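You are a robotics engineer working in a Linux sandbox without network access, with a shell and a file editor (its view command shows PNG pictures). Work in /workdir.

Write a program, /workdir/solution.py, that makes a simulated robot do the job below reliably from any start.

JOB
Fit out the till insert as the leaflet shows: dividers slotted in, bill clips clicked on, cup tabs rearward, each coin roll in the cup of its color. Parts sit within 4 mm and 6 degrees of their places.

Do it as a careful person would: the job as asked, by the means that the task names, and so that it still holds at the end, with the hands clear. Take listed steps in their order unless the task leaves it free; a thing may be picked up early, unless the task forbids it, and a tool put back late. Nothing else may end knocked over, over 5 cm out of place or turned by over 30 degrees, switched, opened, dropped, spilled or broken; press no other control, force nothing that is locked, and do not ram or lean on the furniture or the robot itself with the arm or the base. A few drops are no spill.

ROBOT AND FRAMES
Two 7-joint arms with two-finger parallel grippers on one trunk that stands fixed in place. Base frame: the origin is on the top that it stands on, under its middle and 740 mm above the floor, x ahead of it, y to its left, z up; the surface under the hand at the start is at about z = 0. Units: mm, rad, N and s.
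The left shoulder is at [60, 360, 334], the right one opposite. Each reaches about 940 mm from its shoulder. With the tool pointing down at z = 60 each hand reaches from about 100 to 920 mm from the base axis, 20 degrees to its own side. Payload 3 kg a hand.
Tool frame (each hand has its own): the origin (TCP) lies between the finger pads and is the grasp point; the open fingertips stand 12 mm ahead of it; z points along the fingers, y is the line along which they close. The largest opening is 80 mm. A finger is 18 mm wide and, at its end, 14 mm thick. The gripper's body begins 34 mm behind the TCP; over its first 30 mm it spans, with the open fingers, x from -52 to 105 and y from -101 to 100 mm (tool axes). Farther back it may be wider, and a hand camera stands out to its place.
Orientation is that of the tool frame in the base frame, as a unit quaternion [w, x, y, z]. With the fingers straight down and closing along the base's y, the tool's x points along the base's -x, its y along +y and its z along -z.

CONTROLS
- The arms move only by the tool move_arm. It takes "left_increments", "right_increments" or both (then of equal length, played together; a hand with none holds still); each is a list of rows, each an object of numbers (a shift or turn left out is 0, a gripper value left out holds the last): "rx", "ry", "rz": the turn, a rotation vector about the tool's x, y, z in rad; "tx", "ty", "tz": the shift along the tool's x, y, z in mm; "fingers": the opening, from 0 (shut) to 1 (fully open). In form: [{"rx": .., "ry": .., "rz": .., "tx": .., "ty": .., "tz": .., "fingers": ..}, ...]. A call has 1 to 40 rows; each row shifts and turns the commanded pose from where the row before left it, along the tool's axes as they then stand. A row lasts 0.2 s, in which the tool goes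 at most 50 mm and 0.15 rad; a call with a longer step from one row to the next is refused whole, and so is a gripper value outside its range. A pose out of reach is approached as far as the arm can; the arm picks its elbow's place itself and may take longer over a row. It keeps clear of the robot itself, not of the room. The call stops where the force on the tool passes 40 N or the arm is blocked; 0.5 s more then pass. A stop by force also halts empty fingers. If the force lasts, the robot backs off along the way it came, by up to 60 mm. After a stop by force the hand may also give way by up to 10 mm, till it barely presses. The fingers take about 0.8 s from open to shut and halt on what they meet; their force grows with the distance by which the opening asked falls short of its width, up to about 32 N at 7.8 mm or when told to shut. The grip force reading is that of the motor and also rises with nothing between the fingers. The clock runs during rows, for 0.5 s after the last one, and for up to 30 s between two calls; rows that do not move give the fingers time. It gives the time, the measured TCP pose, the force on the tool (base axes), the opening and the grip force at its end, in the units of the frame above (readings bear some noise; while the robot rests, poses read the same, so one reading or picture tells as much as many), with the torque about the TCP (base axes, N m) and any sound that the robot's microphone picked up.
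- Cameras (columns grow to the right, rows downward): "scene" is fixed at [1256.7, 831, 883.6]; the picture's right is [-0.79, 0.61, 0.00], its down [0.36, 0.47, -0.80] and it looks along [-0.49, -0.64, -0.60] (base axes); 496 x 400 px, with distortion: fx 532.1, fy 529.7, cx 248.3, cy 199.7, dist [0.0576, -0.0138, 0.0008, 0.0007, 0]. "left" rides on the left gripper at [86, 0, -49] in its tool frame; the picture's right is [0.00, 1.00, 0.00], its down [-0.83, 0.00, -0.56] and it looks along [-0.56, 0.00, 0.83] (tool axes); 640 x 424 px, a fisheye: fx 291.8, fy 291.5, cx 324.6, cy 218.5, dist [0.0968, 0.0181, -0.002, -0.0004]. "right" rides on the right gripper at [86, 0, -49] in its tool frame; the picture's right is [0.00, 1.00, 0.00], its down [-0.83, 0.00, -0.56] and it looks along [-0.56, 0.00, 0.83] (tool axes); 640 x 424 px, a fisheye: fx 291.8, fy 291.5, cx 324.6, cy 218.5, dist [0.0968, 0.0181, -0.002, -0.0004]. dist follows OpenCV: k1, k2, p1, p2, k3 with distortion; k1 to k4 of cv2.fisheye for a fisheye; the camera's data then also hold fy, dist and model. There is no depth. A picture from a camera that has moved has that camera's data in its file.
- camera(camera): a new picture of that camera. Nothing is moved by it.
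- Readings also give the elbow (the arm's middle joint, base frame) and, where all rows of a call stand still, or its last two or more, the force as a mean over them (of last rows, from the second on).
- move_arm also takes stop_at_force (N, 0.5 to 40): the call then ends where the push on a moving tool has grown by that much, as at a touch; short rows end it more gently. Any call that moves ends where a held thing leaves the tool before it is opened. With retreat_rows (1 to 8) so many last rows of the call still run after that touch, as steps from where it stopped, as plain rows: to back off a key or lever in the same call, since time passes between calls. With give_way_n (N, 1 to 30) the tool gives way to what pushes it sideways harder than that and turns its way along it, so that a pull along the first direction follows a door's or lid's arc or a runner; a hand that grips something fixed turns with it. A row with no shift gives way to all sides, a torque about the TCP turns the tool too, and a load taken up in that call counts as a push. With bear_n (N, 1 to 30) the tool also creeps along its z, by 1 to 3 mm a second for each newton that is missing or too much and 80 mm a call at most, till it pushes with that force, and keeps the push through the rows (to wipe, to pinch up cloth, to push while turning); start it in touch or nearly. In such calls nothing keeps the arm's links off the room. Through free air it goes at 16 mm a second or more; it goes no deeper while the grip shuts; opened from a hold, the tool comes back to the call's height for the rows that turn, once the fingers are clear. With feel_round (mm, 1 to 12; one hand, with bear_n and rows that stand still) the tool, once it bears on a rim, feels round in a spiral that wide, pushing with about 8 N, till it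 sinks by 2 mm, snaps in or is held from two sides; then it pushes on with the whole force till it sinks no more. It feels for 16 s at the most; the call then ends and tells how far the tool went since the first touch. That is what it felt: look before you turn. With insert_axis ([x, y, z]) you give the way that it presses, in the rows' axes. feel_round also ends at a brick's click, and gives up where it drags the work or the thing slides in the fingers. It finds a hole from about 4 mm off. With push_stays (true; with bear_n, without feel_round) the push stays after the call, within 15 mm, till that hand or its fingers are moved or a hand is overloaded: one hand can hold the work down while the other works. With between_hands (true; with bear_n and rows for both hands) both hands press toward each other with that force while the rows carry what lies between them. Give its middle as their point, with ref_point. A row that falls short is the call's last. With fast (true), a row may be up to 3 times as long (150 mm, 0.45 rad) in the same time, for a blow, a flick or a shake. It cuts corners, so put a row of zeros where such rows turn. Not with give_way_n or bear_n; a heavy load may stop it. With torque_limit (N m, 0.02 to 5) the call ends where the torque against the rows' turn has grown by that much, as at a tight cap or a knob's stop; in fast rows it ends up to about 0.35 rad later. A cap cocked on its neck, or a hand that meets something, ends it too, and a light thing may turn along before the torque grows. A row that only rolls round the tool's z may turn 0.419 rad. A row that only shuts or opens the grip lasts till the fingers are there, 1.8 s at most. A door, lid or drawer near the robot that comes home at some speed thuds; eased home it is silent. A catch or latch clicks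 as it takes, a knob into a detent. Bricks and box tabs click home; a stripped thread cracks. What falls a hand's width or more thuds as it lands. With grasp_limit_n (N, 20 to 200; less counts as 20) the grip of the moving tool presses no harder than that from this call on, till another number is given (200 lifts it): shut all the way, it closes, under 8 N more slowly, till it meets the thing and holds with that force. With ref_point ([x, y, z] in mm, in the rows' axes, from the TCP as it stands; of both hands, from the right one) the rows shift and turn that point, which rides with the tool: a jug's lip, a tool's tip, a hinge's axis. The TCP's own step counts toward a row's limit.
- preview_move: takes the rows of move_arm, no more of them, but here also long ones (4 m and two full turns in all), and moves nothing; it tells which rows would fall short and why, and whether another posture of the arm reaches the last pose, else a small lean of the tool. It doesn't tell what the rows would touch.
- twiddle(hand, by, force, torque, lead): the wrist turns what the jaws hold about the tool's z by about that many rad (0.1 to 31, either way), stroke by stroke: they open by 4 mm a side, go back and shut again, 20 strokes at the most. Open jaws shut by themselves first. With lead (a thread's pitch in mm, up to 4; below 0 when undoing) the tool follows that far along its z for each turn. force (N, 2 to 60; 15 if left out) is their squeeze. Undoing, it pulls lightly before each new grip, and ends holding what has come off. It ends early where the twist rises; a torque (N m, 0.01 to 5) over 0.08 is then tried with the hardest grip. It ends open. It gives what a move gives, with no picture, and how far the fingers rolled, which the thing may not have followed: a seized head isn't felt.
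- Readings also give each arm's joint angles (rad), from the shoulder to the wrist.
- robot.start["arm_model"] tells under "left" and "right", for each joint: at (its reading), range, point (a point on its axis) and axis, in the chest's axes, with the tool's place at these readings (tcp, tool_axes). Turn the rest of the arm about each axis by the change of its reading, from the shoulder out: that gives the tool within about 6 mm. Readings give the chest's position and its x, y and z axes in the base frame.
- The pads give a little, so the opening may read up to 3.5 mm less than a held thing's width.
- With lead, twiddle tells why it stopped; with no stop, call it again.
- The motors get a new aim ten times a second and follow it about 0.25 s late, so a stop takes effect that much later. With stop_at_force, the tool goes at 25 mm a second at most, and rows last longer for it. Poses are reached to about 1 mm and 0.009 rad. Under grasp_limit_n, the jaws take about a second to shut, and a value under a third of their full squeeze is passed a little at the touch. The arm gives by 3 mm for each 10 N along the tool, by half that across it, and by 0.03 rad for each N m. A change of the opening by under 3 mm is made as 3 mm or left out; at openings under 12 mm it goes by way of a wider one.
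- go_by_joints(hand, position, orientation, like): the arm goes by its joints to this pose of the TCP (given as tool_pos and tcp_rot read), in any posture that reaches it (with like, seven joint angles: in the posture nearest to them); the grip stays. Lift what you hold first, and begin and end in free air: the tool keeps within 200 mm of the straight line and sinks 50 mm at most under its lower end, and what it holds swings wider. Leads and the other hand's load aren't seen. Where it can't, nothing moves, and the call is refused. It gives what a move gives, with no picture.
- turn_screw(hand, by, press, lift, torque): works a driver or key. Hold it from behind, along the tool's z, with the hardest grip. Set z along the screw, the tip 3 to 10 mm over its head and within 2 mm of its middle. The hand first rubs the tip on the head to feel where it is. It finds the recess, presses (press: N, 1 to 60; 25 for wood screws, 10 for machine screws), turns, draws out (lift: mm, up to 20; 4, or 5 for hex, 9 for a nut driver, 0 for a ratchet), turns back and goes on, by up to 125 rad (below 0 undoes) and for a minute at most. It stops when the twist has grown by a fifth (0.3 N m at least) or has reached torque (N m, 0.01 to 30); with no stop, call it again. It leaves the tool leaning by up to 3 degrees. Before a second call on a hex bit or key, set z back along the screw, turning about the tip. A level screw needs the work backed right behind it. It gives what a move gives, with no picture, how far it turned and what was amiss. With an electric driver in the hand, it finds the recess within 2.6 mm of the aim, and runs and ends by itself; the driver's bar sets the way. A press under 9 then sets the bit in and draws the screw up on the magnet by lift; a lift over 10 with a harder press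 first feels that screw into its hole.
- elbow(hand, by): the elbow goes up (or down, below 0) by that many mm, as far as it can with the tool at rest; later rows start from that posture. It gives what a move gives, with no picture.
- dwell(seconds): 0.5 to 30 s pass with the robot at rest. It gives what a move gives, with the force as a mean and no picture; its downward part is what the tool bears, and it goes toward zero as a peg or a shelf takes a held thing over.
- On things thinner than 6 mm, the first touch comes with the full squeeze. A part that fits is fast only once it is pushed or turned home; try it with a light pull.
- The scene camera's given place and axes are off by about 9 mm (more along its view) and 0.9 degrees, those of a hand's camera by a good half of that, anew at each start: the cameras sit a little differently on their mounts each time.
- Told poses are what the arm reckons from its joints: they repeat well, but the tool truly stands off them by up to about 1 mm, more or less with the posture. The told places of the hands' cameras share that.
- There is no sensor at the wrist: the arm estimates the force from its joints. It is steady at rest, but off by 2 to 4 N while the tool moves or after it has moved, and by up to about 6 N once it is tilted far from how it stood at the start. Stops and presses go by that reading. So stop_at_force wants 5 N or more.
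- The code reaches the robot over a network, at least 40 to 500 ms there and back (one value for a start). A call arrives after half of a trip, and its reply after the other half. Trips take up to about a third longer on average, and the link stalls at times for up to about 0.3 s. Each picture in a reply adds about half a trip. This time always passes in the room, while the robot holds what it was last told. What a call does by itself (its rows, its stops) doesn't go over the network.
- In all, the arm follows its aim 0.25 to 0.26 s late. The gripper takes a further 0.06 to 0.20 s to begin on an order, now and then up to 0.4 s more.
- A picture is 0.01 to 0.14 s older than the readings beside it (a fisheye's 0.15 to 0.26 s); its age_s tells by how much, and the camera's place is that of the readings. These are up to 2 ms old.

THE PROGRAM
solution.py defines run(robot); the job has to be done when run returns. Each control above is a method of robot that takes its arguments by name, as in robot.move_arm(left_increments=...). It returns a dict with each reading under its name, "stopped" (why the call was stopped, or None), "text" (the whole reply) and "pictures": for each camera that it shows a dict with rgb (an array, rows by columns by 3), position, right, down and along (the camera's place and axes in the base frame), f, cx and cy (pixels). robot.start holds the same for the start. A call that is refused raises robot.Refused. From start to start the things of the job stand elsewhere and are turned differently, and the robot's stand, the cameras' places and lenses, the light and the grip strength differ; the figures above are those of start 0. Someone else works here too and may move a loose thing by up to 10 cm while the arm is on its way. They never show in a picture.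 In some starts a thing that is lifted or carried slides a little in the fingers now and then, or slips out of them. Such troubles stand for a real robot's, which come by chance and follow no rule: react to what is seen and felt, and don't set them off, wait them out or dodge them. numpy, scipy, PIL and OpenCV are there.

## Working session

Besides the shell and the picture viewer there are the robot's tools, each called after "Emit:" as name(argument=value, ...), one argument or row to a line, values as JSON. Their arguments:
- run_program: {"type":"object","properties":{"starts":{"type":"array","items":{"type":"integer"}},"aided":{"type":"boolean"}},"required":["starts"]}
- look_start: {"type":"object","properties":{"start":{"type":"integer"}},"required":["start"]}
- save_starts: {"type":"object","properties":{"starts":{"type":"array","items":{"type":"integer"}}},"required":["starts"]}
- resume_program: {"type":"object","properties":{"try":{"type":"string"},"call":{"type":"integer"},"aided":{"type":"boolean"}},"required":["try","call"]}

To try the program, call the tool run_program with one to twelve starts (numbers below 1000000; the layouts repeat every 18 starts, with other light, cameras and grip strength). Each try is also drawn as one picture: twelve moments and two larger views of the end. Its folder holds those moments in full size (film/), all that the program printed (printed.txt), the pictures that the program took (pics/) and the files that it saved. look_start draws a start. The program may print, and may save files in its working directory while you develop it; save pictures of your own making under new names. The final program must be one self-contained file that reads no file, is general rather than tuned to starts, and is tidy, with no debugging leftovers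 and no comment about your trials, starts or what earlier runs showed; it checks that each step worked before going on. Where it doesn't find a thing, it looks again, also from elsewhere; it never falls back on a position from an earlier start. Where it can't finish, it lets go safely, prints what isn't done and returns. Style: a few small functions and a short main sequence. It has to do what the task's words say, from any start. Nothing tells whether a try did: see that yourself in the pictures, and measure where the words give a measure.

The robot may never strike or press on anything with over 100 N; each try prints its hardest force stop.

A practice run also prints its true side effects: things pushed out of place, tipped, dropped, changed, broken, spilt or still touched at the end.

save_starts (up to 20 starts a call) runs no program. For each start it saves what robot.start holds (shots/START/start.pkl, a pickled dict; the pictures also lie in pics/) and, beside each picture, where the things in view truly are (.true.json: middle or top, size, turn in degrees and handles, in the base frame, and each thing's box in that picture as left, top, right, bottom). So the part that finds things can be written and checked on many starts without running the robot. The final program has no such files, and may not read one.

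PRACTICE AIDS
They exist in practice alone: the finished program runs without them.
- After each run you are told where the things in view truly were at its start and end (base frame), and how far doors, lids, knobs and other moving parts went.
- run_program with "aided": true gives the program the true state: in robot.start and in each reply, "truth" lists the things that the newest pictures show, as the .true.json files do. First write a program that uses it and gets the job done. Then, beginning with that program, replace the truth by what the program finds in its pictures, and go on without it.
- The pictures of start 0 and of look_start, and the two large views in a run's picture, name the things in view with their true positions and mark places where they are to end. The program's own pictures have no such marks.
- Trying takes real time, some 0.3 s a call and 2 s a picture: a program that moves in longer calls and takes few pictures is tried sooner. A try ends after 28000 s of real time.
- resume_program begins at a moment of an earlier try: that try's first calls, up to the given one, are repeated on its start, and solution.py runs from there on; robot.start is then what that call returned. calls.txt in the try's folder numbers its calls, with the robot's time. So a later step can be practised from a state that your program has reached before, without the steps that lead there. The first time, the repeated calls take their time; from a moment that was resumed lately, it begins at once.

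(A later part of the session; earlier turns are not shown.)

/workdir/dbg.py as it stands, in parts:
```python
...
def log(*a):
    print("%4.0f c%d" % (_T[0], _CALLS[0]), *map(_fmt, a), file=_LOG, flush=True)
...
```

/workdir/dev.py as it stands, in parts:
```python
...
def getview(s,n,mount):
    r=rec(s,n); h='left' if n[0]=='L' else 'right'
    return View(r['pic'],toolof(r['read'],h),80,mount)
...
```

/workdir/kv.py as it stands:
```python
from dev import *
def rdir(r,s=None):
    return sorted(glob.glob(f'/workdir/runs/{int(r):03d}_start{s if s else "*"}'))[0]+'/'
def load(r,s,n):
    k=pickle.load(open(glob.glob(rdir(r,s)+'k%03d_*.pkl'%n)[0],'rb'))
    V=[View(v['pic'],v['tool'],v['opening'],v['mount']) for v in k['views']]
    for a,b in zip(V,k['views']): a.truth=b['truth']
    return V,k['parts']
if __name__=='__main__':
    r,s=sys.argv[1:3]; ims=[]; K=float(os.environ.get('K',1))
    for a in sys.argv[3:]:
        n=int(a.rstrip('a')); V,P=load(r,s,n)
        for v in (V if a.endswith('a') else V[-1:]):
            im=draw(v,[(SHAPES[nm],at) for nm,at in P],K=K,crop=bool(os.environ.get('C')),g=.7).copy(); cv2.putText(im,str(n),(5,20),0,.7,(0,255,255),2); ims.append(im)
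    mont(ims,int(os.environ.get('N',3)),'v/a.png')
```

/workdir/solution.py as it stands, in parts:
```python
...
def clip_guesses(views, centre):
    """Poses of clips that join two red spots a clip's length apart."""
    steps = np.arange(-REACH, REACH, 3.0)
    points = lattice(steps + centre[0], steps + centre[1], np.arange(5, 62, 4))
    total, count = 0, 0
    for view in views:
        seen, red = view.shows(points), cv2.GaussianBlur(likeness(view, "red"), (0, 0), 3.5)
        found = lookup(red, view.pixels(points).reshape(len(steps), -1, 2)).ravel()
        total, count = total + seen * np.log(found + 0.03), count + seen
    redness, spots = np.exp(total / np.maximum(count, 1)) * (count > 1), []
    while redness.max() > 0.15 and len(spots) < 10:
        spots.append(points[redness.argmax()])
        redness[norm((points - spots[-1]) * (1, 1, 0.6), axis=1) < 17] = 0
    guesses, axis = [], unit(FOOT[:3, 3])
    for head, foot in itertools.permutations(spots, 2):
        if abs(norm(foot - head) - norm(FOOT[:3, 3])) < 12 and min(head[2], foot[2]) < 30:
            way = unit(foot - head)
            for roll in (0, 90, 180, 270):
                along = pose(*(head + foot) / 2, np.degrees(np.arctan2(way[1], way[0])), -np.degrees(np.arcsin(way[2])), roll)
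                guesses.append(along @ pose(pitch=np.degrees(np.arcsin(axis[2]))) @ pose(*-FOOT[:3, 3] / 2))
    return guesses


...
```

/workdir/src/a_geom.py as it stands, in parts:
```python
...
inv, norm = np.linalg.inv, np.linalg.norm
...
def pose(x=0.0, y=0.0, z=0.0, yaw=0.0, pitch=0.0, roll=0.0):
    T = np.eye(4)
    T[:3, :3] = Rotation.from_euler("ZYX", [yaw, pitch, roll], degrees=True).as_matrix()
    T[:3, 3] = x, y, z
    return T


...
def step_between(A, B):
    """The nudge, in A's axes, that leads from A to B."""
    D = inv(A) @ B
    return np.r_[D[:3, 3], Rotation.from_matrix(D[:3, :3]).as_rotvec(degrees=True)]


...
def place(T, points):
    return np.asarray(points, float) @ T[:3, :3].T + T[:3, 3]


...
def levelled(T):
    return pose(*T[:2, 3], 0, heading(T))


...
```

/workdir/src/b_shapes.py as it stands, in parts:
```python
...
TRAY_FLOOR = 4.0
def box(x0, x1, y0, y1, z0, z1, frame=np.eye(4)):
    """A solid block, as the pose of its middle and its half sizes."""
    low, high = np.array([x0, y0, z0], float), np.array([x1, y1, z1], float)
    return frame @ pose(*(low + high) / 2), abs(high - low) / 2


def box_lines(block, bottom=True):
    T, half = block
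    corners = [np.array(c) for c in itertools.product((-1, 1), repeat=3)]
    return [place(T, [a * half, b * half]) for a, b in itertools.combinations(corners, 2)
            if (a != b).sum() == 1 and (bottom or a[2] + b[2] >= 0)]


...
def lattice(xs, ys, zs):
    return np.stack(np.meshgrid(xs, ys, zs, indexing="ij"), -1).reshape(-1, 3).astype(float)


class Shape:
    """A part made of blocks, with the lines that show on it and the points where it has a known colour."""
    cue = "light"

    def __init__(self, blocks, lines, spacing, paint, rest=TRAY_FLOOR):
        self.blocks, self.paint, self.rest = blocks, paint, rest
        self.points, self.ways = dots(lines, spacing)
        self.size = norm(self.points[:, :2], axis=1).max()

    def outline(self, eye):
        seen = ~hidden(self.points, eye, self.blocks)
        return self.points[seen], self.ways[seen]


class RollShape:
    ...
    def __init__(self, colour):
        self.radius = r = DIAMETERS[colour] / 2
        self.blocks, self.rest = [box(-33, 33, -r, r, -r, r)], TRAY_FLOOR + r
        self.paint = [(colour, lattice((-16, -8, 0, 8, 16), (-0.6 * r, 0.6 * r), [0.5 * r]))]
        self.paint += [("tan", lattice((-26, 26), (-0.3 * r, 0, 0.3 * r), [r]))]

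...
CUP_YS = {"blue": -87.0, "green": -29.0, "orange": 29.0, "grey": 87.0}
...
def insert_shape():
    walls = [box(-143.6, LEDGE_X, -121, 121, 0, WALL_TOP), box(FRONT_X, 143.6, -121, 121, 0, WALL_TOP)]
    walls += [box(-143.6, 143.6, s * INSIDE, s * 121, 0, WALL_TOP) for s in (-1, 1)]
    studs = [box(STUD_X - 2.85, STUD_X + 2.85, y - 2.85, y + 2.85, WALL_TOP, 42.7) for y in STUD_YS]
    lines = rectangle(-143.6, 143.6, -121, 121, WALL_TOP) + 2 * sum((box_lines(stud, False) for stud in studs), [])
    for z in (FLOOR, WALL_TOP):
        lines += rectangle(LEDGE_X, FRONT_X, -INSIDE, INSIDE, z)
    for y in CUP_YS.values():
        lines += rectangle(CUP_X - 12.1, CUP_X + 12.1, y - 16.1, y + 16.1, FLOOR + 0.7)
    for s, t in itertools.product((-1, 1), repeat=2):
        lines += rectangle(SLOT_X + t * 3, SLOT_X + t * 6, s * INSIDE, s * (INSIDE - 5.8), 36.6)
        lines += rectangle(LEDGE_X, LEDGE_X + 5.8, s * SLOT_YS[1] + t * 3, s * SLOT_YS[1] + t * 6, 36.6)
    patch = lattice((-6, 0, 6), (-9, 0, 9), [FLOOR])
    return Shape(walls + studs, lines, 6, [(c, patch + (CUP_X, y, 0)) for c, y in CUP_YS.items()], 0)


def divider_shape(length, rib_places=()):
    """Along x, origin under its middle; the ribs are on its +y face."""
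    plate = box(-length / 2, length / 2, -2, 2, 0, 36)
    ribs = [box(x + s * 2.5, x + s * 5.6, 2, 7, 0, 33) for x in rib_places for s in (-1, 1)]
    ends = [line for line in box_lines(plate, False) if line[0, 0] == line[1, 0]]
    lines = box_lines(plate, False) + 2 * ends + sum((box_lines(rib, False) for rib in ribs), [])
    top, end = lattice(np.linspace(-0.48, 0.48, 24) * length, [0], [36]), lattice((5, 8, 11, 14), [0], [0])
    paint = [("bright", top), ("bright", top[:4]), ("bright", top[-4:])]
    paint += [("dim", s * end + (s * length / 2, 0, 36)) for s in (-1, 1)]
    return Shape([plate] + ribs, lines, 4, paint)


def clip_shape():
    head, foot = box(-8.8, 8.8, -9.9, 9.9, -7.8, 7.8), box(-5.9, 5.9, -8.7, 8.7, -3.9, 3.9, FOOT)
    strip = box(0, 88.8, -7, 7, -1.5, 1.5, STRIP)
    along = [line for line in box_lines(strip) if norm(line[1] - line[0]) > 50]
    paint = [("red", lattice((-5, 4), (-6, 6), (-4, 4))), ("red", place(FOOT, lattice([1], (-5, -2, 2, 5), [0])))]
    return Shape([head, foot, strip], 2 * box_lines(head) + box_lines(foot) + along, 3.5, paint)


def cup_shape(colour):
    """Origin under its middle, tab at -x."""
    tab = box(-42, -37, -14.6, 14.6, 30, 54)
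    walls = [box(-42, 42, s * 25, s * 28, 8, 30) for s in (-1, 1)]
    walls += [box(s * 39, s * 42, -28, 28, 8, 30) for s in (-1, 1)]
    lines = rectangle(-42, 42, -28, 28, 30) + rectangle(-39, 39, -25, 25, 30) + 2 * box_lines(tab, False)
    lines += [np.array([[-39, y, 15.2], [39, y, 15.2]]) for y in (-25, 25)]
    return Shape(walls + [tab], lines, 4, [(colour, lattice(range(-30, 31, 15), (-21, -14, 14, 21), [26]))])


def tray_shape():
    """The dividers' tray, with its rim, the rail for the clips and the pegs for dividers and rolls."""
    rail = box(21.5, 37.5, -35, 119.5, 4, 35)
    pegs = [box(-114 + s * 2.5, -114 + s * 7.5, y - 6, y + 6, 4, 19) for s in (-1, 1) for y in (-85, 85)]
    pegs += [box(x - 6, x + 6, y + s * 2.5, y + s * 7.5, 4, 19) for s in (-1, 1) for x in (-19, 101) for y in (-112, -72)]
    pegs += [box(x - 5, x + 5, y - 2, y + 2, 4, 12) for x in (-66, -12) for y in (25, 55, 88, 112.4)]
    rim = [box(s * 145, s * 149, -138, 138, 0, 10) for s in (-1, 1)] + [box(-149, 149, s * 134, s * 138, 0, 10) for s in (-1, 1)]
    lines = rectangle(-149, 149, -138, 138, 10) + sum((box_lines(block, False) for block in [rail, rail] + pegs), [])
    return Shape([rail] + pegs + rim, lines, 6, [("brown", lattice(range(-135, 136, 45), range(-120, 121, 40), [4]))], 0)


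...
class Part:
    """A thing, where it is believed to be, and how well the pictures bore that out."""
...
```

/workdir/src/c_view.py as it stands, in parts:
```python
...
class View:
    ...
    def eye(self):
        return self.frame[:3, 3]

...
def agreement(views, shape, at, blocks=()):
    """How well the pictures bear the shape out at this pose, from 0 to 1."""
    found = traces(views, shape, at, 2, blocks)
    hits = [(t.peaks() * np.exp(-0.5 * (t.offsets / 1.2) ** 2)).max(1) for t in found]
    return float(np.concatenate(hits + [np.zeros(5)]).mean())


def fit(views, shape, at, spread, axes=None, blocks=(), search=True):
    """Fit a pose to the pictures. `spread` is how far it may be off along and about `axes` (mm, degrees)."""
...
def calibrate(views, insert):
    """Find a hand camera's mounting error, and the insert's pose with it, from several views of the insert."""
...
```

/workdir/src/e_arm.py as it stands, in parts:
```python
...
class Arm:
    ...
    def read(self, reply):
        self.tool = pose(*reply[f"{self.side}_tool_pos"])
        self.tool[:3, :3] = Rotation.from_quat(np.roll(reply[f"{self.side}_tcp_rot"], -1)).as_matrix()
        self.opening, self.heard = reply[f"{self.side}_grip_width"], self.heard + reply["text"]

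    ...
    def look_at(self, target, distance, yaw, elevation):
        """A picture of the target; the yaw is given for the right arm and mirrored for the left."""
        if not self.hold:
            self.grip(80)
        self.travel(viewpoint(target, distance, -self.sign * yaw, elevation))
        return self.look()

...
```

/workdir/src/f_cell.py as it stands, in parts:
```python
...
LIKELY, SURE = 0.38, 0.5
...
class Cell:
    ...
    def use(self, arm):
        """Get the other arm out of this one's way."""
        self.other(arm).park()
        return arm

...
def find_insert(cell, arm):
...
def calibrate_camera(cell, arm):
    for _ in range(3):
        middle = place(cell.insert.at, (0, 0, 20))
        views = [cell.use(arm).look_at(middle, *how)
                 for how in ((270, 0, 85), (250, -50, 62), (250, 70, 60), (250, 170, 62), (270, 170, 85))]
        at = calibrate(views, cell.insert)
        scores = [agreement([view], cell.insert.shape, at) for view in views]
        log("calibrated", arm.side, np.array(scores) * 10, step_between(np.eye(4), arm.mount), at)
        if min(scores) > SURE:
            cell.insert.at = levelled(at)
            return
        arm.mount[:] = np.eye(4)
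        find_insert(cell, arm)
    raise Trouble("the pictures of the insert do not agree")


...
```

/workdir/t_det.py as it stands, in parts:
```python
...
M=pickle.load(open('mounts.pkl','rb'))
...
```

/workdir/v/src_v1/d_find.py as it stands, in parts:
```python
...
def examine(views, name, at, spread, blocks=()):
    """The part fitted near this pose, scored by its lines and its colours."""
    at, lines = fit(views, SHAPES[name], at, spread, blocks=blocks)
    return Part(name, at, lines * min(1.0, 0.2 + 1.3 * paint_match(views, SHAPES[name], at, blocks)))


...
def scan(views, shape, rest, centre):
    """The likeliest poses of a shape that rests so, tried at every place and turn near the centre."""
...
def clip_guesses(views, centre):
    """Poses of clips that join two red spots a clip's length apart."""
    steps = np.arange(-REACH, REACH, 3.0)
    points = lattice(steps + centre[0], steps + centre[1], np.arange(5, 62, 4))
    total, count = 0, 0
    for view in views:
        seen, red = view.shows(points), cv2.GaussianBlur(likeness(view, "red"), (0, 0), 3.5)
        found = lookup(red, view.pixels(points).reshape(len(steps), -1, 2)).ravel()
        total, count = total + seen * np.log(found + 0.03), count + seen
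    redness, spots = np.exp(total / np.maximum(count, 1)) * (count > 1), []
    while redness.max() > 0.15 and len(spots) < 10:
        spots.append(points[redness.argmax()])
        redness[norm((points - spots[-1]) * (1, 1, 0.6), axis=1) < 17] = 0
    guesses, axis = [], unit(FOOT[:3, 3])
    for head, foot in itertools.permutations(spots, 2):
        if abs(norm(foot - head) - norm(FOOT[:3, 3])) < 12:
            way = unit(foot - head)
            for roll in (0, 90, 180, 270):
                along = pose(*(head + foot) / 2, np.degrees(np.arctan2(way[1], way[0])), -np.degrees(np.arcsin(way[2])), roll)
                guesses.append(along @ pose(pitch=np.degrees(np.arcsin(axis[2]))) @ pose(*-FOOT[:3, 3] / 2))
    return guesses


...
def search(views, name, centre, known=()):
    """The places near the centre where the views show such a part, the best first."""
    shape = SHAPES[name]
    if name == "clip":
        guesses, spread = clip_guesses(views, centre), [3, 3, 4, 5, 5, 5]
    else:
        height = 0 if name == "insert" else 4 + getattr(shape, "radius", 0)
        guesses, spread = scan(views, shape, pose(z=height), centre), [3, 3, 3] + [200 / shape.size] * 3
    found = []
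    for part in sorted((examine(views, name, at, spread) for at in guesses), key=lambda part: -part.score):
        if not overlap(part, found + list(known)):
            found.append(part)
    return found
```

View /workdir/v/a.png

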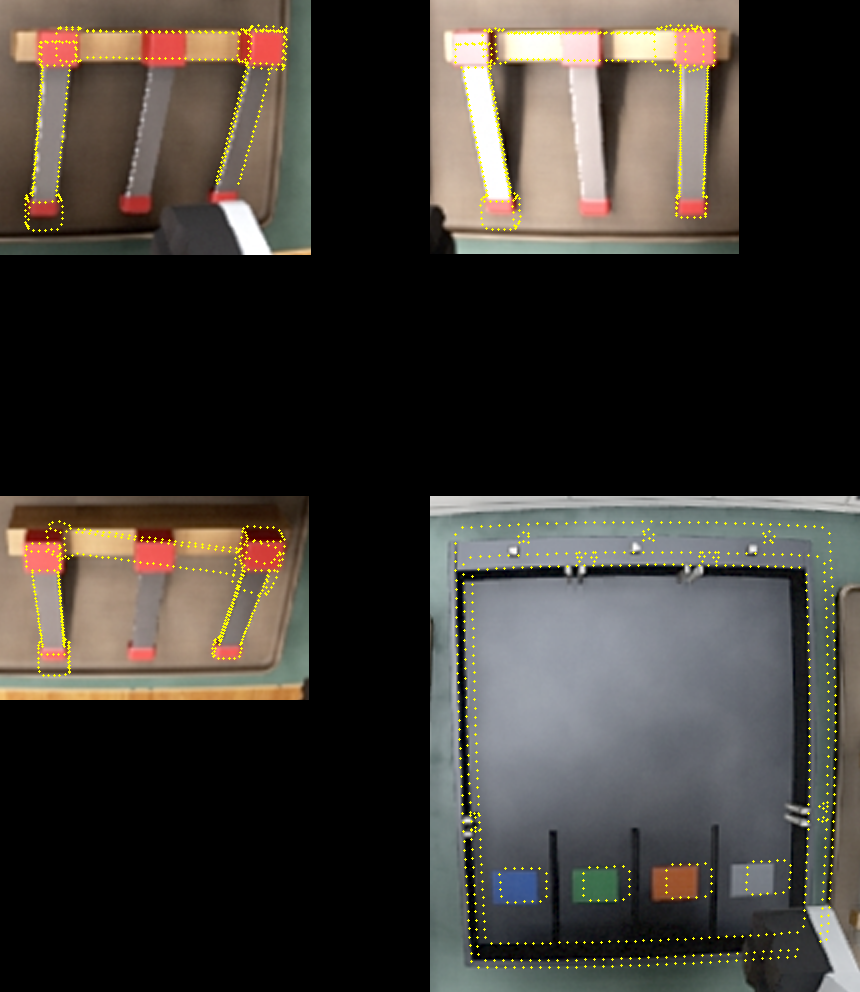

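```bash
cd /workdir; python3 - <<'E'
def sub(f,a,b):
    s=open(f).read(); assert s.count(a)==1,(f,a,s.count(a)); open(f,'w').write(s.replace(a,b))
g='src/g_pick.py'; h='src/h_seat.py'; f='src/f_cell.py'; e='src/e_arm.py'; b='src/b_shapes.py'; d='src/d_find.py'
sub(d,'np.log(found + 0.03)','np.log(found + 0.1)')
sub(d,'redness.max() > 0.15','redness.max() > 0.25')
sub(d,' < 12 and min(head[2], foot[2]) < 30:',' < 12:')
sub(d,'''    if name == "clip":
        guesses, spread = clip_guesses(views, centre), [3, 3, 4, 5, 5, 5]
    else:
        guesses, spread = scan(views, shape, pose(z=shape.rest), centre), [3, 3, 3] + [200 / shape.size] * 3
    parts = [examine(views, name, at, spread) for at in guesses]
    if name in ("insert", "tray"):
        best = max(parts, key=lambda part: part.score)
        for yaw in (0, 90, 180, 270):
            at, _ = fit(views, shape, levelled(best.at) @ pose(yaw=yaw), [14, 14, 5, 0, 0, 2.5])
            parts.append(examine(views, name, at, spread))
''','''    guesses = [at for rest in shape.rests for at in scan(views, shape, rest, centre)]
    spread = [3, 3, 3] + [200 / shape.size] * 3
    if name == "clip":
        guesses, spread = guesses + clip_guesses(views, centre), [3, 3, 4, 5, 5, 5]
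    parts = [examine(views, name, at, spread) for at in guesses]
    if name in ("insert", "tray"):
        for moves in ([pose(yaw=yaw) for yaw in (0, 90, 180, 270)], [pose(*xyz) for xyz in lattice((-9, 0, 9), (-9, 0, 9), [0])]):
            best = levelled(max(parts, key=lambda part: part.score).at)
            parts += [examine(views, name, fit(views, shape, best @ move, [9, 9, 5, 0, 0, 2.5])[0], spread) for move in moves]
    for part in parts:
        if part.at[2, 2] < -0.5 or place(part.at, part.shape.corners)[:, 2].min() > 15:
            part.score *= 0.8
''')
sub(b,'''    def __init__(self, blocks, lines, spacing, paint, rest=TRAY_FLOOR):
        self.blocks, self.paint, self.rest = blocks, paint, rest
''','''    def __init__(self, blocks, lines, spacing, paint, rests):
        self.blocks, self.paint, self.rests, self.corners = blocks, paint, rests, corners_of(blocks)
''')
sub(b,'''        self.blocks, self.rest = [box(-33, 33, -r, r, -r, r)], TRAY_FLOOR + r
''','''        self.blocks, self.rests = [box(-33, 33, -r, r, -r, r)], [pose(z=TRAY_FLOOR + r)]
        self.corners = corners_of(self.blocks)
''')
sub(b,'''class Shape:''','''def corners_of(blocks):
    return np.concatenate([place(T, lattice(*np.outer(half, (-1, 1)))) for T, half in blocks])


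class Shape:''')
sub(b,'for c, y in CUP_YS.items()], 0)','for c, y in CUP_YS.items()], [pose()])')
sub(b,'return Shape([plate] + ribs, lines, 4, paint)','return Shape([plate] + ribs, lines, 4, paint, [pose(z=TRAY_FLOOR)])')
sub(b,'''    return Shape([head, foot, strip], 2 * box_lines(head) + box_lines(foot) + along, 3.5, paint)''',
'''    rests = [pose(z=43), pose(z=13, pitch=-19), pose(z=14, roll=90), pose(z=14, roll=-90)]
    return Shape([head, foot, strip], 2 * box_lines(head) + box_lines(foot) + along, 3.5, paint, rests)''')
sub(b,'(-21, -14, 14, 21), [26]))])','(-21, -14, 14, 21), [26]))], [pose(z=TRAY_FLOOR)])')
sub(b,'range(-120, 121, 40), [4]))], 0)','range(-120, 121, 40), [4]))], [pose()])')
sub(f,'''    for _ in range(3):
        middle = place(cell.insert.at, (0, 0, 20))
        views = [cell.use(arm).look_at(middle, *how)
                 for how in ((270, 0, 85), (250, -50, 62), (250, 70, 60), (250, 170, 62), (270, 170, 85))]
        at = calibrate(views, cell.insert)
        scores = [agreement([view], cell.insert.shape, at) for view in views]
        log("calibrated", arm.side, np.array(scores) * 10, step_between(np.eye(4), arm.mount), at)
        if min(scores) > SURE:
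            cell.insert.at = levelled(at)
            return
        arm.mount[:] = np.eye(4)
        find_insert(cell, arm)
''','''    for _ in range(3):
        middle = place(cell.insert.at, (0, 0, 20))
        views = [cell.use(arm).look_at(middle, *how)
                 for how in ((270, 0, 85), (250, -50, 62), (250, 70, 60), (250, 170, 62), (270, 170, 85))]
        for first in views:
            at = calibrate(views, Part("insert", levelled(search([first], "insert", middle)[0].at)))
            scores = [agreement([view], cell.insert.shape, at) for view in views]
            log("calibrated", arm.side, np.array(scores) * 10, step_between(np.eye(4), arm.mount), at)
            if min(scores) > SURE:
                cell.insert.at = levelled(at)
                return
            arm.mount[:] = np.eye(4)
        find_insert(cell, arm)
''')
E
grep -n "\.rest\b" src/*.py | grep -v "hold.rest\|taken.rest"; ./build.sh dbg.py; cat > p3.py <<'E'
from t_det import *
def job(s):
    out=f'{s}'
    v=getview(s,'L0',np.eye(4)); f=search([v],'insert',np.array([520,0]))[0]; out+=f' first {f.score:.2f} {norm(f.at[:2,3]-M[s,"L"][1][:2,3]):.0f}'
    for h,n in (('L',4),('R',5)):
        m=np.eye(4); V=[getview(s,h+'C%d'%k,m) for k in range(n)]; out+=' |'
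        for first in V[:2]:
            m[:]=np.eye(4); g=search([first],'insert',f.at[:3,3])[0]
            at=calibrate(V,Part('insert',levelled(g.at))); out+=f' {g.score:.2f}>{min(agreement([v],g.shape,at) for v in V):.2f}'
    return out
if __name__=='__main__':
    cv2.setNumThreads(1)
    with Pool(2) as P:
        for l in P.imap(job,range(18,36)): print(l,flush=True)
E
time python3 p3.py
```

```text
src/g_pick.py:68:        self.arm, self.part, self.grasp, self.rest = arm, part, grasp, arm.tool
1231 solution.py
18 first 0.72 6 | 0.74>0.71 0.46>0.25 | 0.75>0.74 0.42>0.27
19 first 0.64 4 | 0.69>0.68 0.72>0.68 | 0.75>0.73 0.70>0.73
20 first 0.70 11 | 0.76>0.76 0.51>0.76 | 0.76>0.71 0.70>0.71
21 first 0.68 7 | 0.78>0.70 0.72>0.70 | 0.74>0.75 0.76>0.75
22 first 0.49 16 | 0.79>0.72 0.47>0.28 | 0.74>0.72 0.67>0.72
23 first 0.66 2 | 0.82>0.73 0.60>0.23 | 0.79>0.72 0.79>0.72
24 first 0.69 4 | 0.75>0.72 0.46>0.32 | 0.76>0.73 0.74>0.73
25 first 0.62 3 | 0.71>0.65 0.76>0.65 | 0.76>0.73 0.50>0.36
26 first 0.69 4 | 0.78>0.72 0.78>0.72 | 0.39>0.25 0.35>0.26
27 first 0.71 1 | 0.78>0.72 0.73>0.72 | 0.74>0.71 0.38>0.18
28 first 0.62 5 | 0.73>0.70 0.52>0.31 | 0.79>0.74 0.46>0.26
29 first 0.69 1 | 0.75>0.74 0.65>0.74 | 0.40>0.73 0.57>0.30
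30 first 0.72 8 | 0.79>0.74 0.75>0.74 | 0.71>0.69 0.73>0.69
31 first 0.69 10 | 0.81>0.75 0.57>0.75 | 0.77>0.73 0.81>0.73
32 first 0.65 1 | 0.74>0.72 0.80>0.72 | 0.74>0.70 0.74>0.70
33 first 0.71 8 | 0.78>0.69 0.71>0.69 | 0.76>0.72 0.23>0.16
34 first 0.71 6 | 0.79>0.43 0.74>0.74 | 0.77>0.71 0.80>0.71
35 first 0.71 1 | 0.77>0.74 0.74>0.74 | 0.74>0.69 0.43>0.15
real	5m13.378s
user	7m24.419s
sys	0m25.851s
```

```bash
cd /workdir; time python3 t_det.py clip | sed -E 's/ y-?[0-9]+ t/ t/g; s/ +/ /g; s/\[ /[/g' | cut -c1-200; cat > p4.py <<'E'
from kv import *
V,P=load(22,20,2); t=time.time()
for p in search(V,'clip',np.array([570,360]))[:5]: print(round(p.score,2),p.at[:3,3],Rotation.from_matrix(p.at[:3,:3]).as_euler('ZYX',degrees=True))
print(time.time()-t)
E
python3 p4.py
```

```text
18 clip 19.5s | 0.69 [0.3 -2.6 0.8] t2/0 | 0.67 [-0.3 -2.7 1. ] t1/0 | 0.66 [-1.8 -2.7 1.7] t19/19 | 0.44 [-4.7 -2.5 7.6] t3/19
19 clip 23.5s | 0.63 [0.3 1.4 2.3] t15/15 | 0.62 [1.1 1.7 -0.1] t92/90 | 0.60 [-0.6 1.9 1.9] t88/90 | 0.36 FALSE[616. 528.]
20 clip 18.2s | 0.68 [-0.1 0.8 1.3] t1/0 | 0.62 [0.2 0.8 1.7] t3/0 | 0.60 [0.3 1.1 1.4] t2/0 | 0.34 FALSE[588. 339.]
21 clip 17.9s | 0.63 [0.4 -1.5 -0.9] t88/90 | 0.60 [-1.1 -0.7 -0.9] t92/89 | 0.47 [0.9 -1.4 0. ] t3/0 | 0.18 [-0.1 4.8 -1.5] t173/89
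22 clip 15.0s | 0.73 [-1.6 -1.8 0.4] t1/0 | 0.67 [-1.5 -2. 0.6] t92/90 | 0.67 [-1.9 -1.7 1. ] t2/0 | 0.21 [-5.4 -1.4 11.6] t3/90
23 clip 20.8s | 0.73 [-1.2 -1.4 1.1] t1/0 | 0.66 [-2.1 -1.4 1.2] t2/0 | 0.65 [-0.6 -1.6 -0. ] t87/90 | 0.25 FALSE[580. 394.]
24 clip 30.0s | 0.63 [-1.9 0.2 -0.5] t89/90 | 0.62 [-2.8 0.2 0.8] t92/90 | 0.58 [-2.8 -0.7 -0.7] t93/90 | 0.21 FALSE[669. 397.]
25 clip 22.1s | 0.64 [0.2 -1.1 1.2] t4/0 | 0.61 [0.7 -0.9 -1.1] t87/90 | 0.61 [-0.2 -1.1 0.4] t88/90 | 0.27 FALSE[618. 260.]
26 clip 23.4s | 0.70 [1.2 -1.5 1.4] t1/0 | 0.66 [1.6 -1.7 1.2] t3/0 | 0.62 [0.7 -1.7 0.7] t2/0 | 0.20 FALSE[574. 383.]
27 clip 34.9s | 0.69 [1.6 0.3 0.9] t1/0 | 0.67 [2. 1.2 -0.4] t85/90 | 0.58 [1.5 -0.3 1. ] t89/90 | 0.37 FALSE[564. 402.]
28 clip 25.6s | 0.65 [-0.1 -1.3 1.1] t0/0 | 0.63 [-0.6 -1.4 0.9] t1/0 | 0.35 [2.6 3.7 -3. ] t88/90 | 0.11 FALSE[595. 227.]
29 clip 24.6s | 0.72 [-0.7 -0.8 1. ] t1/0 | 0.64 [-0.4 -1. 1. ] t2/0 | 0.53 [-1.1 -0.6 0.9] t92/90 | 0.18 FALSE[566. 344.]
30 clip 16.5s | 0.73 [0.3 0.5 0.6] t20/19 | 0.67 [2.1 1.4 0.3] t1/0 | 0.65 [1.6 1.6 0.6] t1/0 | 0.32 [0.4 7.1 8. ] t86/0
31 clip 18.5s | 0.73 [2.6 -0.1 0.9] t0/0 | 0.58 [2.7 -0.1 0.9] t1/0 | 0.28 [1.9 0.2 -0.2] t92/90 | 0.15 FALSE[559. 339.]
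32 clip 29.6s | 0.66 [0.8 -0.4 1.3] t0/0 | 0.64 [0.3 -1.2 0.9] t2/0 | 0.40 [0.9 0.3 -1.9] t93/90 | 0.38 FALSE[589. 446.]
33 clip 29.7s | 0.67 [0. 0.8 1.7] t1/0 | 0.66 [-0.6 -0.3 1.5] t2/0 | 0.65 [-0.2 0.4 1.4] t2/0 | 0.33 FALSE[591. 434.]
34 clip 26.1s | 0.71 [0.5 -1.8 0.3] t1/0 | 0.63 [0.5 -1.8 0.5] t1/0 | 0.61 [0.5 -2.2 0.1] t90/90 | 0.16 FALSE[583. 420.]
35 clip 15.9s | 0.65 [0.8 1.1 0.3] t92/90 | 0.63 [1.4 1.7 1.5] t2/0 | 0.40 [1. 1. 0.1] t91/90 | 0.30 FALSE[584. 381.]
0.71 [592.55 337.52  43.4 ] [ 0.1   0.16 -0.62]
0.68 [592.21 453.8   43.2 ] [-1.16 -0.16  2.48]
0.66 [592.95 395.7   42.78] [-0.9  -0.03  2.28]
0.19 [580.97 445.03  60.52] [ 19.51  14.75 -82.97]
0.17 [589.47 460.62  11.42] [-109.23    2.02   90.93]
25.176724195480347
real	3m31.411s
user	5m21.008s
sys	0m6.361s
```

```bash
cd /workdir && ls && wc -l src/*.py && cat build.sh && cat src/a_geom.py src/b_shapes.py
```

```text
__pycache__
ba.py
base.py
bev.py
build.sh
cam.py
data.py
dbg.py
det2.txt
dev.py
e1.py
e2.py
e3.py
e4.py
exp.sh
fitlib.py
fixL4.npy
fixL4b.npy
fixR4.npy
fv.py
kv.py
kv2.py
lg.sh
m_ins.py
m_ins2.py
m_parts.py
mont.py
mounts.pkl
p1.py
p2.py
p3.py
p4.py
pfit.py
pics
runs
shots
show.py
solution.py
src
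st.py
start0
sumdet.py
t_cal.py
t_col.py
t_det.py
t_m.py
t_plan.py
t_v.py
v
x1.py
z1.py
z2.py
zoom.py
   74 src/a_geom.py
  201 src/b_shapes.py
  164 src/c_view.py
  130 src/d_find.py
  127 src/e_arm.py
  126 src/f_cell.py
  188 src/g_pick.py
  164 src/h_seat.py
 1174 total
#!/bin/bash
cd /workdir; cat src/[a-z]_*.py "$@" > solution.py; python3 -m py_compile solution.py && wc -l solution.py
"""Fit out the till insert: long divider, short dividers, bill clips, coin cups, coin rolls.

Parts are found by matching their known shapes to the hand cameras' pictures. Poses are 4x4
matrices in the base frame; lengths are in mm and angles in degrees unless said otherwise.
"""
import collections
import contextlib
import functools
import itertools

import cv2
import numpy as np
from scipy import fft
from scipy.spatial.transform import Rotation

inv, norm = np.linalg.inv, np.linalg.norm


class Trouble(Exception):
    """A step did not work."""


# ---------------------------------------------------------------- poses

def pose(x=0.0, y=0.0, z=0.0, yaw=0.0, pitch=0.0, roll=0.0):
    T = np.eye(4)
    T[:3, :3] = Rotation.from_euler("ZYX", [yaw, pitch, roll], degrees=True).as_matrix()
    T[:3, 3] = x, y, z
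    return T


def nudge(step):
    """The pose made of a shift (mm) and a rotation vector (degrees)."""
    T = pose(*step[:3])
    T[:3, :3] = Rotation.from_rotvec(step[3:], degrees=True).as_matrix()
    return T


def step_between(A, B):
    """The nudge, in A's axes, that leads from A to B."""
    D = inv(A) @ B
    return np.r_[D[:3, 3], Rotation.from_matrix(D[:3, :3]).as_rotvec(degrees=True)]


def apart(A, B):
    """Distance and angle between two poses."""
    step = step_between(A, B)
    return norm(step[:3]), norm(step[3:])


def near(A, B, distance, angle):
    return bool(np.all(np.less(apart(A, B), (distance, angle))))


def place(T, points):
    return np.asarray(points, float) @ T[:3, :3].T + T[:3, 3]


def raised(T, height):
    return pose(z=height) @ T


def heading(T):
    return np.degrees(np.arctan2(T[1, 0], T[0, 0]))


def levelled(T):
    return pose(*T[:2, 3], 0, heading(T))


def unit(v):
    return v / (norm(v, axis=-1, keepdims=True) + 1e-12)


# ---------------------------------------------------------------- shapes

TRAY_FLOOR = 4.0


def box(x0, x1, y0, y1, z0, z1, frame=np.eye(4)):
    """A solid block, as the pose of its middle and its half sizes."""
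    low, high = np.array([x0, y0, z0], float), np.array([x1, y1, z1], float)
    return frame @ pose(*(low + high) / 2), abs(high - low) / 2


def box_lines(block, bottom=True):
    T, half = block
    corners = [np.array(c) for c in itertools.product((-1, 1), repeat=3)]
    return [place(T, [a * half, b * half]) for a, b in itertools.combinations(corners, 2)
            if (a != b).sum() == 1 and (bottom or a[2] + b[2] >= 0)]


def rectangle(x0, x1, y0, y1, z):
    ring = [(x0, y0, z), (x1, y0, z), (x1, y1, z), (x0, y1, z)]
    return [np.array([ring[i - 1], ring[i]], float) for i in range(4)]


def dots(lines, spacing):
    """Points along the lines, and the direction of the line at each."""
    points, ways = [], []
    for a, b in lines:
        count = max(1, round((norm(b - a) - 2) / spacing))
        points += [a + (b - a) * (i + 0.75) / (count + 0.5) for i in range(count)]
        ways += [unit(b - a)] * count
    return np.array(points), np.array(ways)


def hidden(points, eye, blocks):
    """Which points have one of the blocks between them and the eye."""
    covered = np.zeros(len(points), bool)
    for T, half in blocks:
        start, way = (points - T[:3, 3]) @ T[:3, :3], (eye - points) @ T[:3, :3] + 1e-9
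        a, b = (0.2 - half - start) / way, (half - 0.2 - start) / way
        enter, leave = np.minimum(a, b).max(1), np.maximum(a, b).min(1)
        covered |= (leave > np.maximum(enter, 0)) & (enter < 1)
    return covered


def gap(points, blocks):
    """The least distance from any of the points to any of the blocks; below 0 inside one."""
    least = np.inf
    for T, half in blocks:
        out = abs((points - T[:3, 3]) @ T[:3, :3]) - half
        least = min(least, (norm(np.maximum(out, 0), axis=1) + np.minimum(out.max(1), 0)).min())
    return least


def lattice(xs, ys, zs):
    return np.stack(np.meshgrid(xs, ys, zs, indexing="ij"), -1).reshape(-1, 3).astype(float)


def corners_of(blocks):
    return np.concatenate([place(T, lattice(*np.outer(half, (-1, 1)))) for T, half in blocks])


class Shape:
    """A part made of blocks, with the lines that show on it and the points where it has a known colour."""
    cue = "light"

    def __init__(self, blocks, lines, spacing, paint, rests):
        self.blocks, self.paint, self.rests, self.corners = blocks, paint, rests, corners_of(blocks)
        self.points, self.ways = dots(lines, spacing)
        self.size = norm(self.points[:, :2], axis=1).max()

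    def outline(self, eye):
        seen = ~hidden(self.points, eye, self.blocks)
        return self.points[seen], self.ways[seen]


class RollShape:
    """A coin roll along x, with a paper band near each end and a coin showing there.

    Being round, it is outlined by tint, not by shade.
    """
    cue, size = "tint", 33

    def __init__(self, colour):
        self.radius = r = DIAMETERS[colour] / 2
        self.blocks, self.rests = [box(-33, 33, -r, r, -r, r)], [pose(z=TRAY_FLOOR + r)]
        self.corners = corners_of(self.blocks)
        self.paint = [(colour, lattice((-16, -8, 0, 8, 16), (-0.6 * r, 0.6 * r), [0.5 * r]))]
        self.paint += [("tan", lattice((-26, 26), (-0.3 * r, 0, 0.3 * r), [r]))]

    def outline(self, eye):
        r, facing = self.radius + 0.4, np.arctan2(eye[2], eye[1])
        reach = np.arccos(min(r / norm(eye[1:]), 1))
        sides = [np.array([[x, r * np.cos(a), r * np.sin(a)] for x in (-22, 22)])
                 for a in (facing - reach, facing + reach)]
        turn = facing + reach * np.linspace(-0.75, 0.75, 7)
        rings = [np.c_[np.full(7, x), r * np.cos(turn), r * np.sin(turn)] for x in (-29.3, -22.3, 22.3, 29.3)]
        if abs(eye[0]) > 33 + 0.3 * norm(eye[1:]):
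            turn = np.linspace(0, 2 * np.pi, 17)
            rings.append(np.c_[np.full(17, np.sign(eye[0]) * 32.8), 0.665 * r * np.cos(turn), 0.665 * r * np.sin(turn)])
        return dots(sides + [ring[i:i + 2] for ring in rings for i in range(len(ring) - 1)], 2.5)


# Insert: origin on the table under its middle, x toward the cups.
WALL_TOP, FLOOR, INSIDE = 36.0, 5.0, 116.0
LEDGE_X, SLOT_X, CUP_X, STUD_X, FRONT_X = -123.7, 44.2, 95.0, -133.5, 138.5
SLOT_YS, STUD_YS = (-38.67, 38.67), (-77.33, 0.0, 77.33)
CUP_YS = {"blue": -87.0, "green": -29.0, "orange": 29.0, "grey": 87.0}
DIAMETERS = {"blue": 22.0, "green": 19.0, "orange": 25.0, "grey": 27.0}
# Clip: origin in the middle of its head, x toward its foot; the strip slopes down.
STRIP, FOOT = pose(9, 0, 0, pitch=20.1), pose(98.4, 0, -33.8)


def insert_shape():
    walls = [box(-143.6, LEDGE_X, -121, 121, 0, WALL_TOP), box(FRONT_X, 143.6, -121, 121, 0, WALL_TOP)]
    walls += [box(-143.6, 143.6, s * INSIDE, s * 121, 0, WALL_TOP) for s in (-1, 1)]
    studs = [box(STUD_X - 2.85, STUD_X + 2.85, y - 2.85, y + 2.85, WALL_TOP, 42.7) for y in STUD_YS]
    lines = rectangle(-143.6, 143.6, -121, 121, WALL_TOP) + 2 * sum((box_lines(stud, False) for stud in studs), [])
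    for z in (FLOOR, WALL_TOP):
        lines += rectangle(LEDGE_X, FRONT_X, -INSIDE, INSIDE, z)
    for y in CUP_YS.values():
        lines += rectangle(CUP_X - 12.1, CUP_X + 12.1, y - 16.1, y + 16.1, FLOOR + 0.7)
    for s, t in itertools.product((-1, 1), repeat=2):
        lines += rectangle(SLOT_X + t * 3, SLOT_X + t * 6, s * INSIDE, s * (INSIDE - 5.8), 36.6)
        lines += rectangle(LEDGE_X, LEDGE_X + 5.8, s * SLOT_YS[1] + t * 3, s * SLOT_YS[1] + t * 6, 36.6)
    patch = lattice((-6, 0, 6), (-9, 0, 9), [FLOOR])
    return Shape(walls + studs, lines, 6, [(c, patch + (CUP_X, y, 0)) for c, y in CUP_YS.items()], [pose()])


def divider_shape(length, rib_places=()):
    """Along x, origin under its middle; the ribs are on its +y face."""
    plate = box(-length / 2, length / 2, -2, 2, 0, 36)
    ribs = [box(x + s * 2.5, x + s * 5.6, 2, 7, 0, 33) for x in rib_places for s in (-1, 1)]
    ends = [line for line in box_lines(plate, False) if line[0, 0] == line[1, 0]]
    lines = box_lines(plate, False) + 2 * ends + sum((box_lines(rib, False) for rib in ribs), [])
    top, end = lattice(np.linspace(-0.48, 0.48, 24) * length, [0], [36]), lattice((5, 8, 11, 14), [0], [0])
    paint = [("bright", top), ("bright", top[:4]), ("bright", top[-4:])]
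    paint += [("dim", s * end + (s * length / 2, 0, 36)) for s in (-1, 1)]
    return Shape([plate] + ribs, lines, 4, paint, [pose(z=TRAY_FLOOR)])


def clip_shape():
    head, foot = box(-8.8, 8.8, -9.9, 9.9, -7.8, 7.8), box(-5.9, 5.9, -8.7, 8.7, -3.9, 3.9, FOOT)
    strip = box(0, 88.8, -7, 7, -1.5, 1.5, STRIP)
    along = [line for line in box_lines(strip) if norm(line[1] - line[0]) > 50]
    paint = [("red", lattice((-5, 4), (-6, 6), (-4, 4))), ("red", place(FOOT, lattice([1], (-5, -2, 2, 5), [0])))]
    rests = [pose(z=43), pose(z=13, pitch=-19), pose(z=14, roll=90), pose(z=14, roll=-90)]
    return Shape([head, foot, strip], 2 * box_lines(head) + box_lines(foot) + along, 3.5, paint, rests)


def cup_shape(colour):
    """Origin under its middle, tab at -x."""
    tab = box(-42, -37, -14.6, 14.6, 30, 54)
    walls = [box(-42, 42, s * 25, s * 28, 8, 30) for s in (-1, 1)]
    walls += [box(s * 39, s * 42, -28, 28, 8, 30) for s in (-1, 1)]
    lines = rectangle(-42, 42, -28, 28, 30) + rectangle(-39, 39, -25, 25, 30) + 2 * box_lines(tab, False)
    lines += [np.array([[-39, y, 15.2], [39, y, 15.2]]) for y in (-25, 25)]
    return Shape(walls + [tab], lines, 4, [(colour, lattice(range(-30, 31, 15), (-21, -14, 14, 21), [26]))], [pose(z=TRAY_FLOOR)])


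def tray_shape():
    """The dividers' tray, with its rim, the rail for the clips and the pegs for dividers and rolls."""
    rail = box(21.5, 37.5, -35, 119.5, 4, 35)
    pegs = [box(-114 + s * 2.5, -114 + s * 7.5, y - 6, y + 6, 4, 19) for s in (-1, 1) for y in (-85, 85)]
    pegs += [box(x - 6, x + 6, y + s * 2.5, y + s * 7.5, 4, 19) for s in (-1, 1) for x in (-19, 101) for y in (-112, -72)]
    pegs += [box(x - 5, x + 5, y - 2, y + 2, 4, 12) for x in (-66, -12) for y in (25, 55, 88, 112.4)]
    rim = [box(s * 145, s * 149, -138, 138, 0, 10) for s in (-1, 1)] + [box(-149, 149, s * 134, s * 138, 0, 10) for s in (-1, 1)]
    lines = rectangle(-149, 149, -138, 138, 10) + sum((box_lines(block, False) for block in [rail, rail] + pegs), [])
    return Shape([rail] + pegs + rim, lines, 6, [("brown", lattice(range(-135, 136, 45), range(-120, 121, 40), [4]))], [pose()])


SHAPES = {"insert": insert_shape(), "short divider": divider_shape(165),
          "long divider": divider_shape(231, SLOT_YS), "clip": clip_shape(), "tray": tray_shape()}
SHAPES.update({f"{colour} cup": cup_shape(colour) for colour in CUP_YS})
SHAPES.update({f"{colour} roll": RollShape(colour) for colour in CUP_YS})


class Part:
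    """A thing, where it is believed to be, and how well the pictures bore that out."""

    def __init__(self, name, at, score=0.0):
        self.name, self.at, self.score = name, at, score
        self.kind, self.shape = name.split()[-1], SHAPES[name]
        if self.kind == "roll":
            self.at = pose(*at[:3, 3], heading(at), -np.degrees(np.arcsin(at[2, 0])))

    def blocks(self):
        return [(self.at @ T, half) for T, half in self.shape.blocks]


def blocks_of(parts):
    return [block for part in parts for block in part.blocks()]


def hand_blocks(tool, opening):
    """The fingers and the gripper's body, as they stand in the way of a view."""
    half = opening / 2
    tips = [box(-10, 10, s * (half - 0.5), s * (half + 15), -9, 13, tool) for s in (-1, 1)]
    roots = [box(-12, 12, s * (half + 6), s * (half + 28), -40, -8, tool) for s in (-1, 1)]
    return tips + roots + [box(-25, 25, -102, 102, -100, -34, tool)]
```

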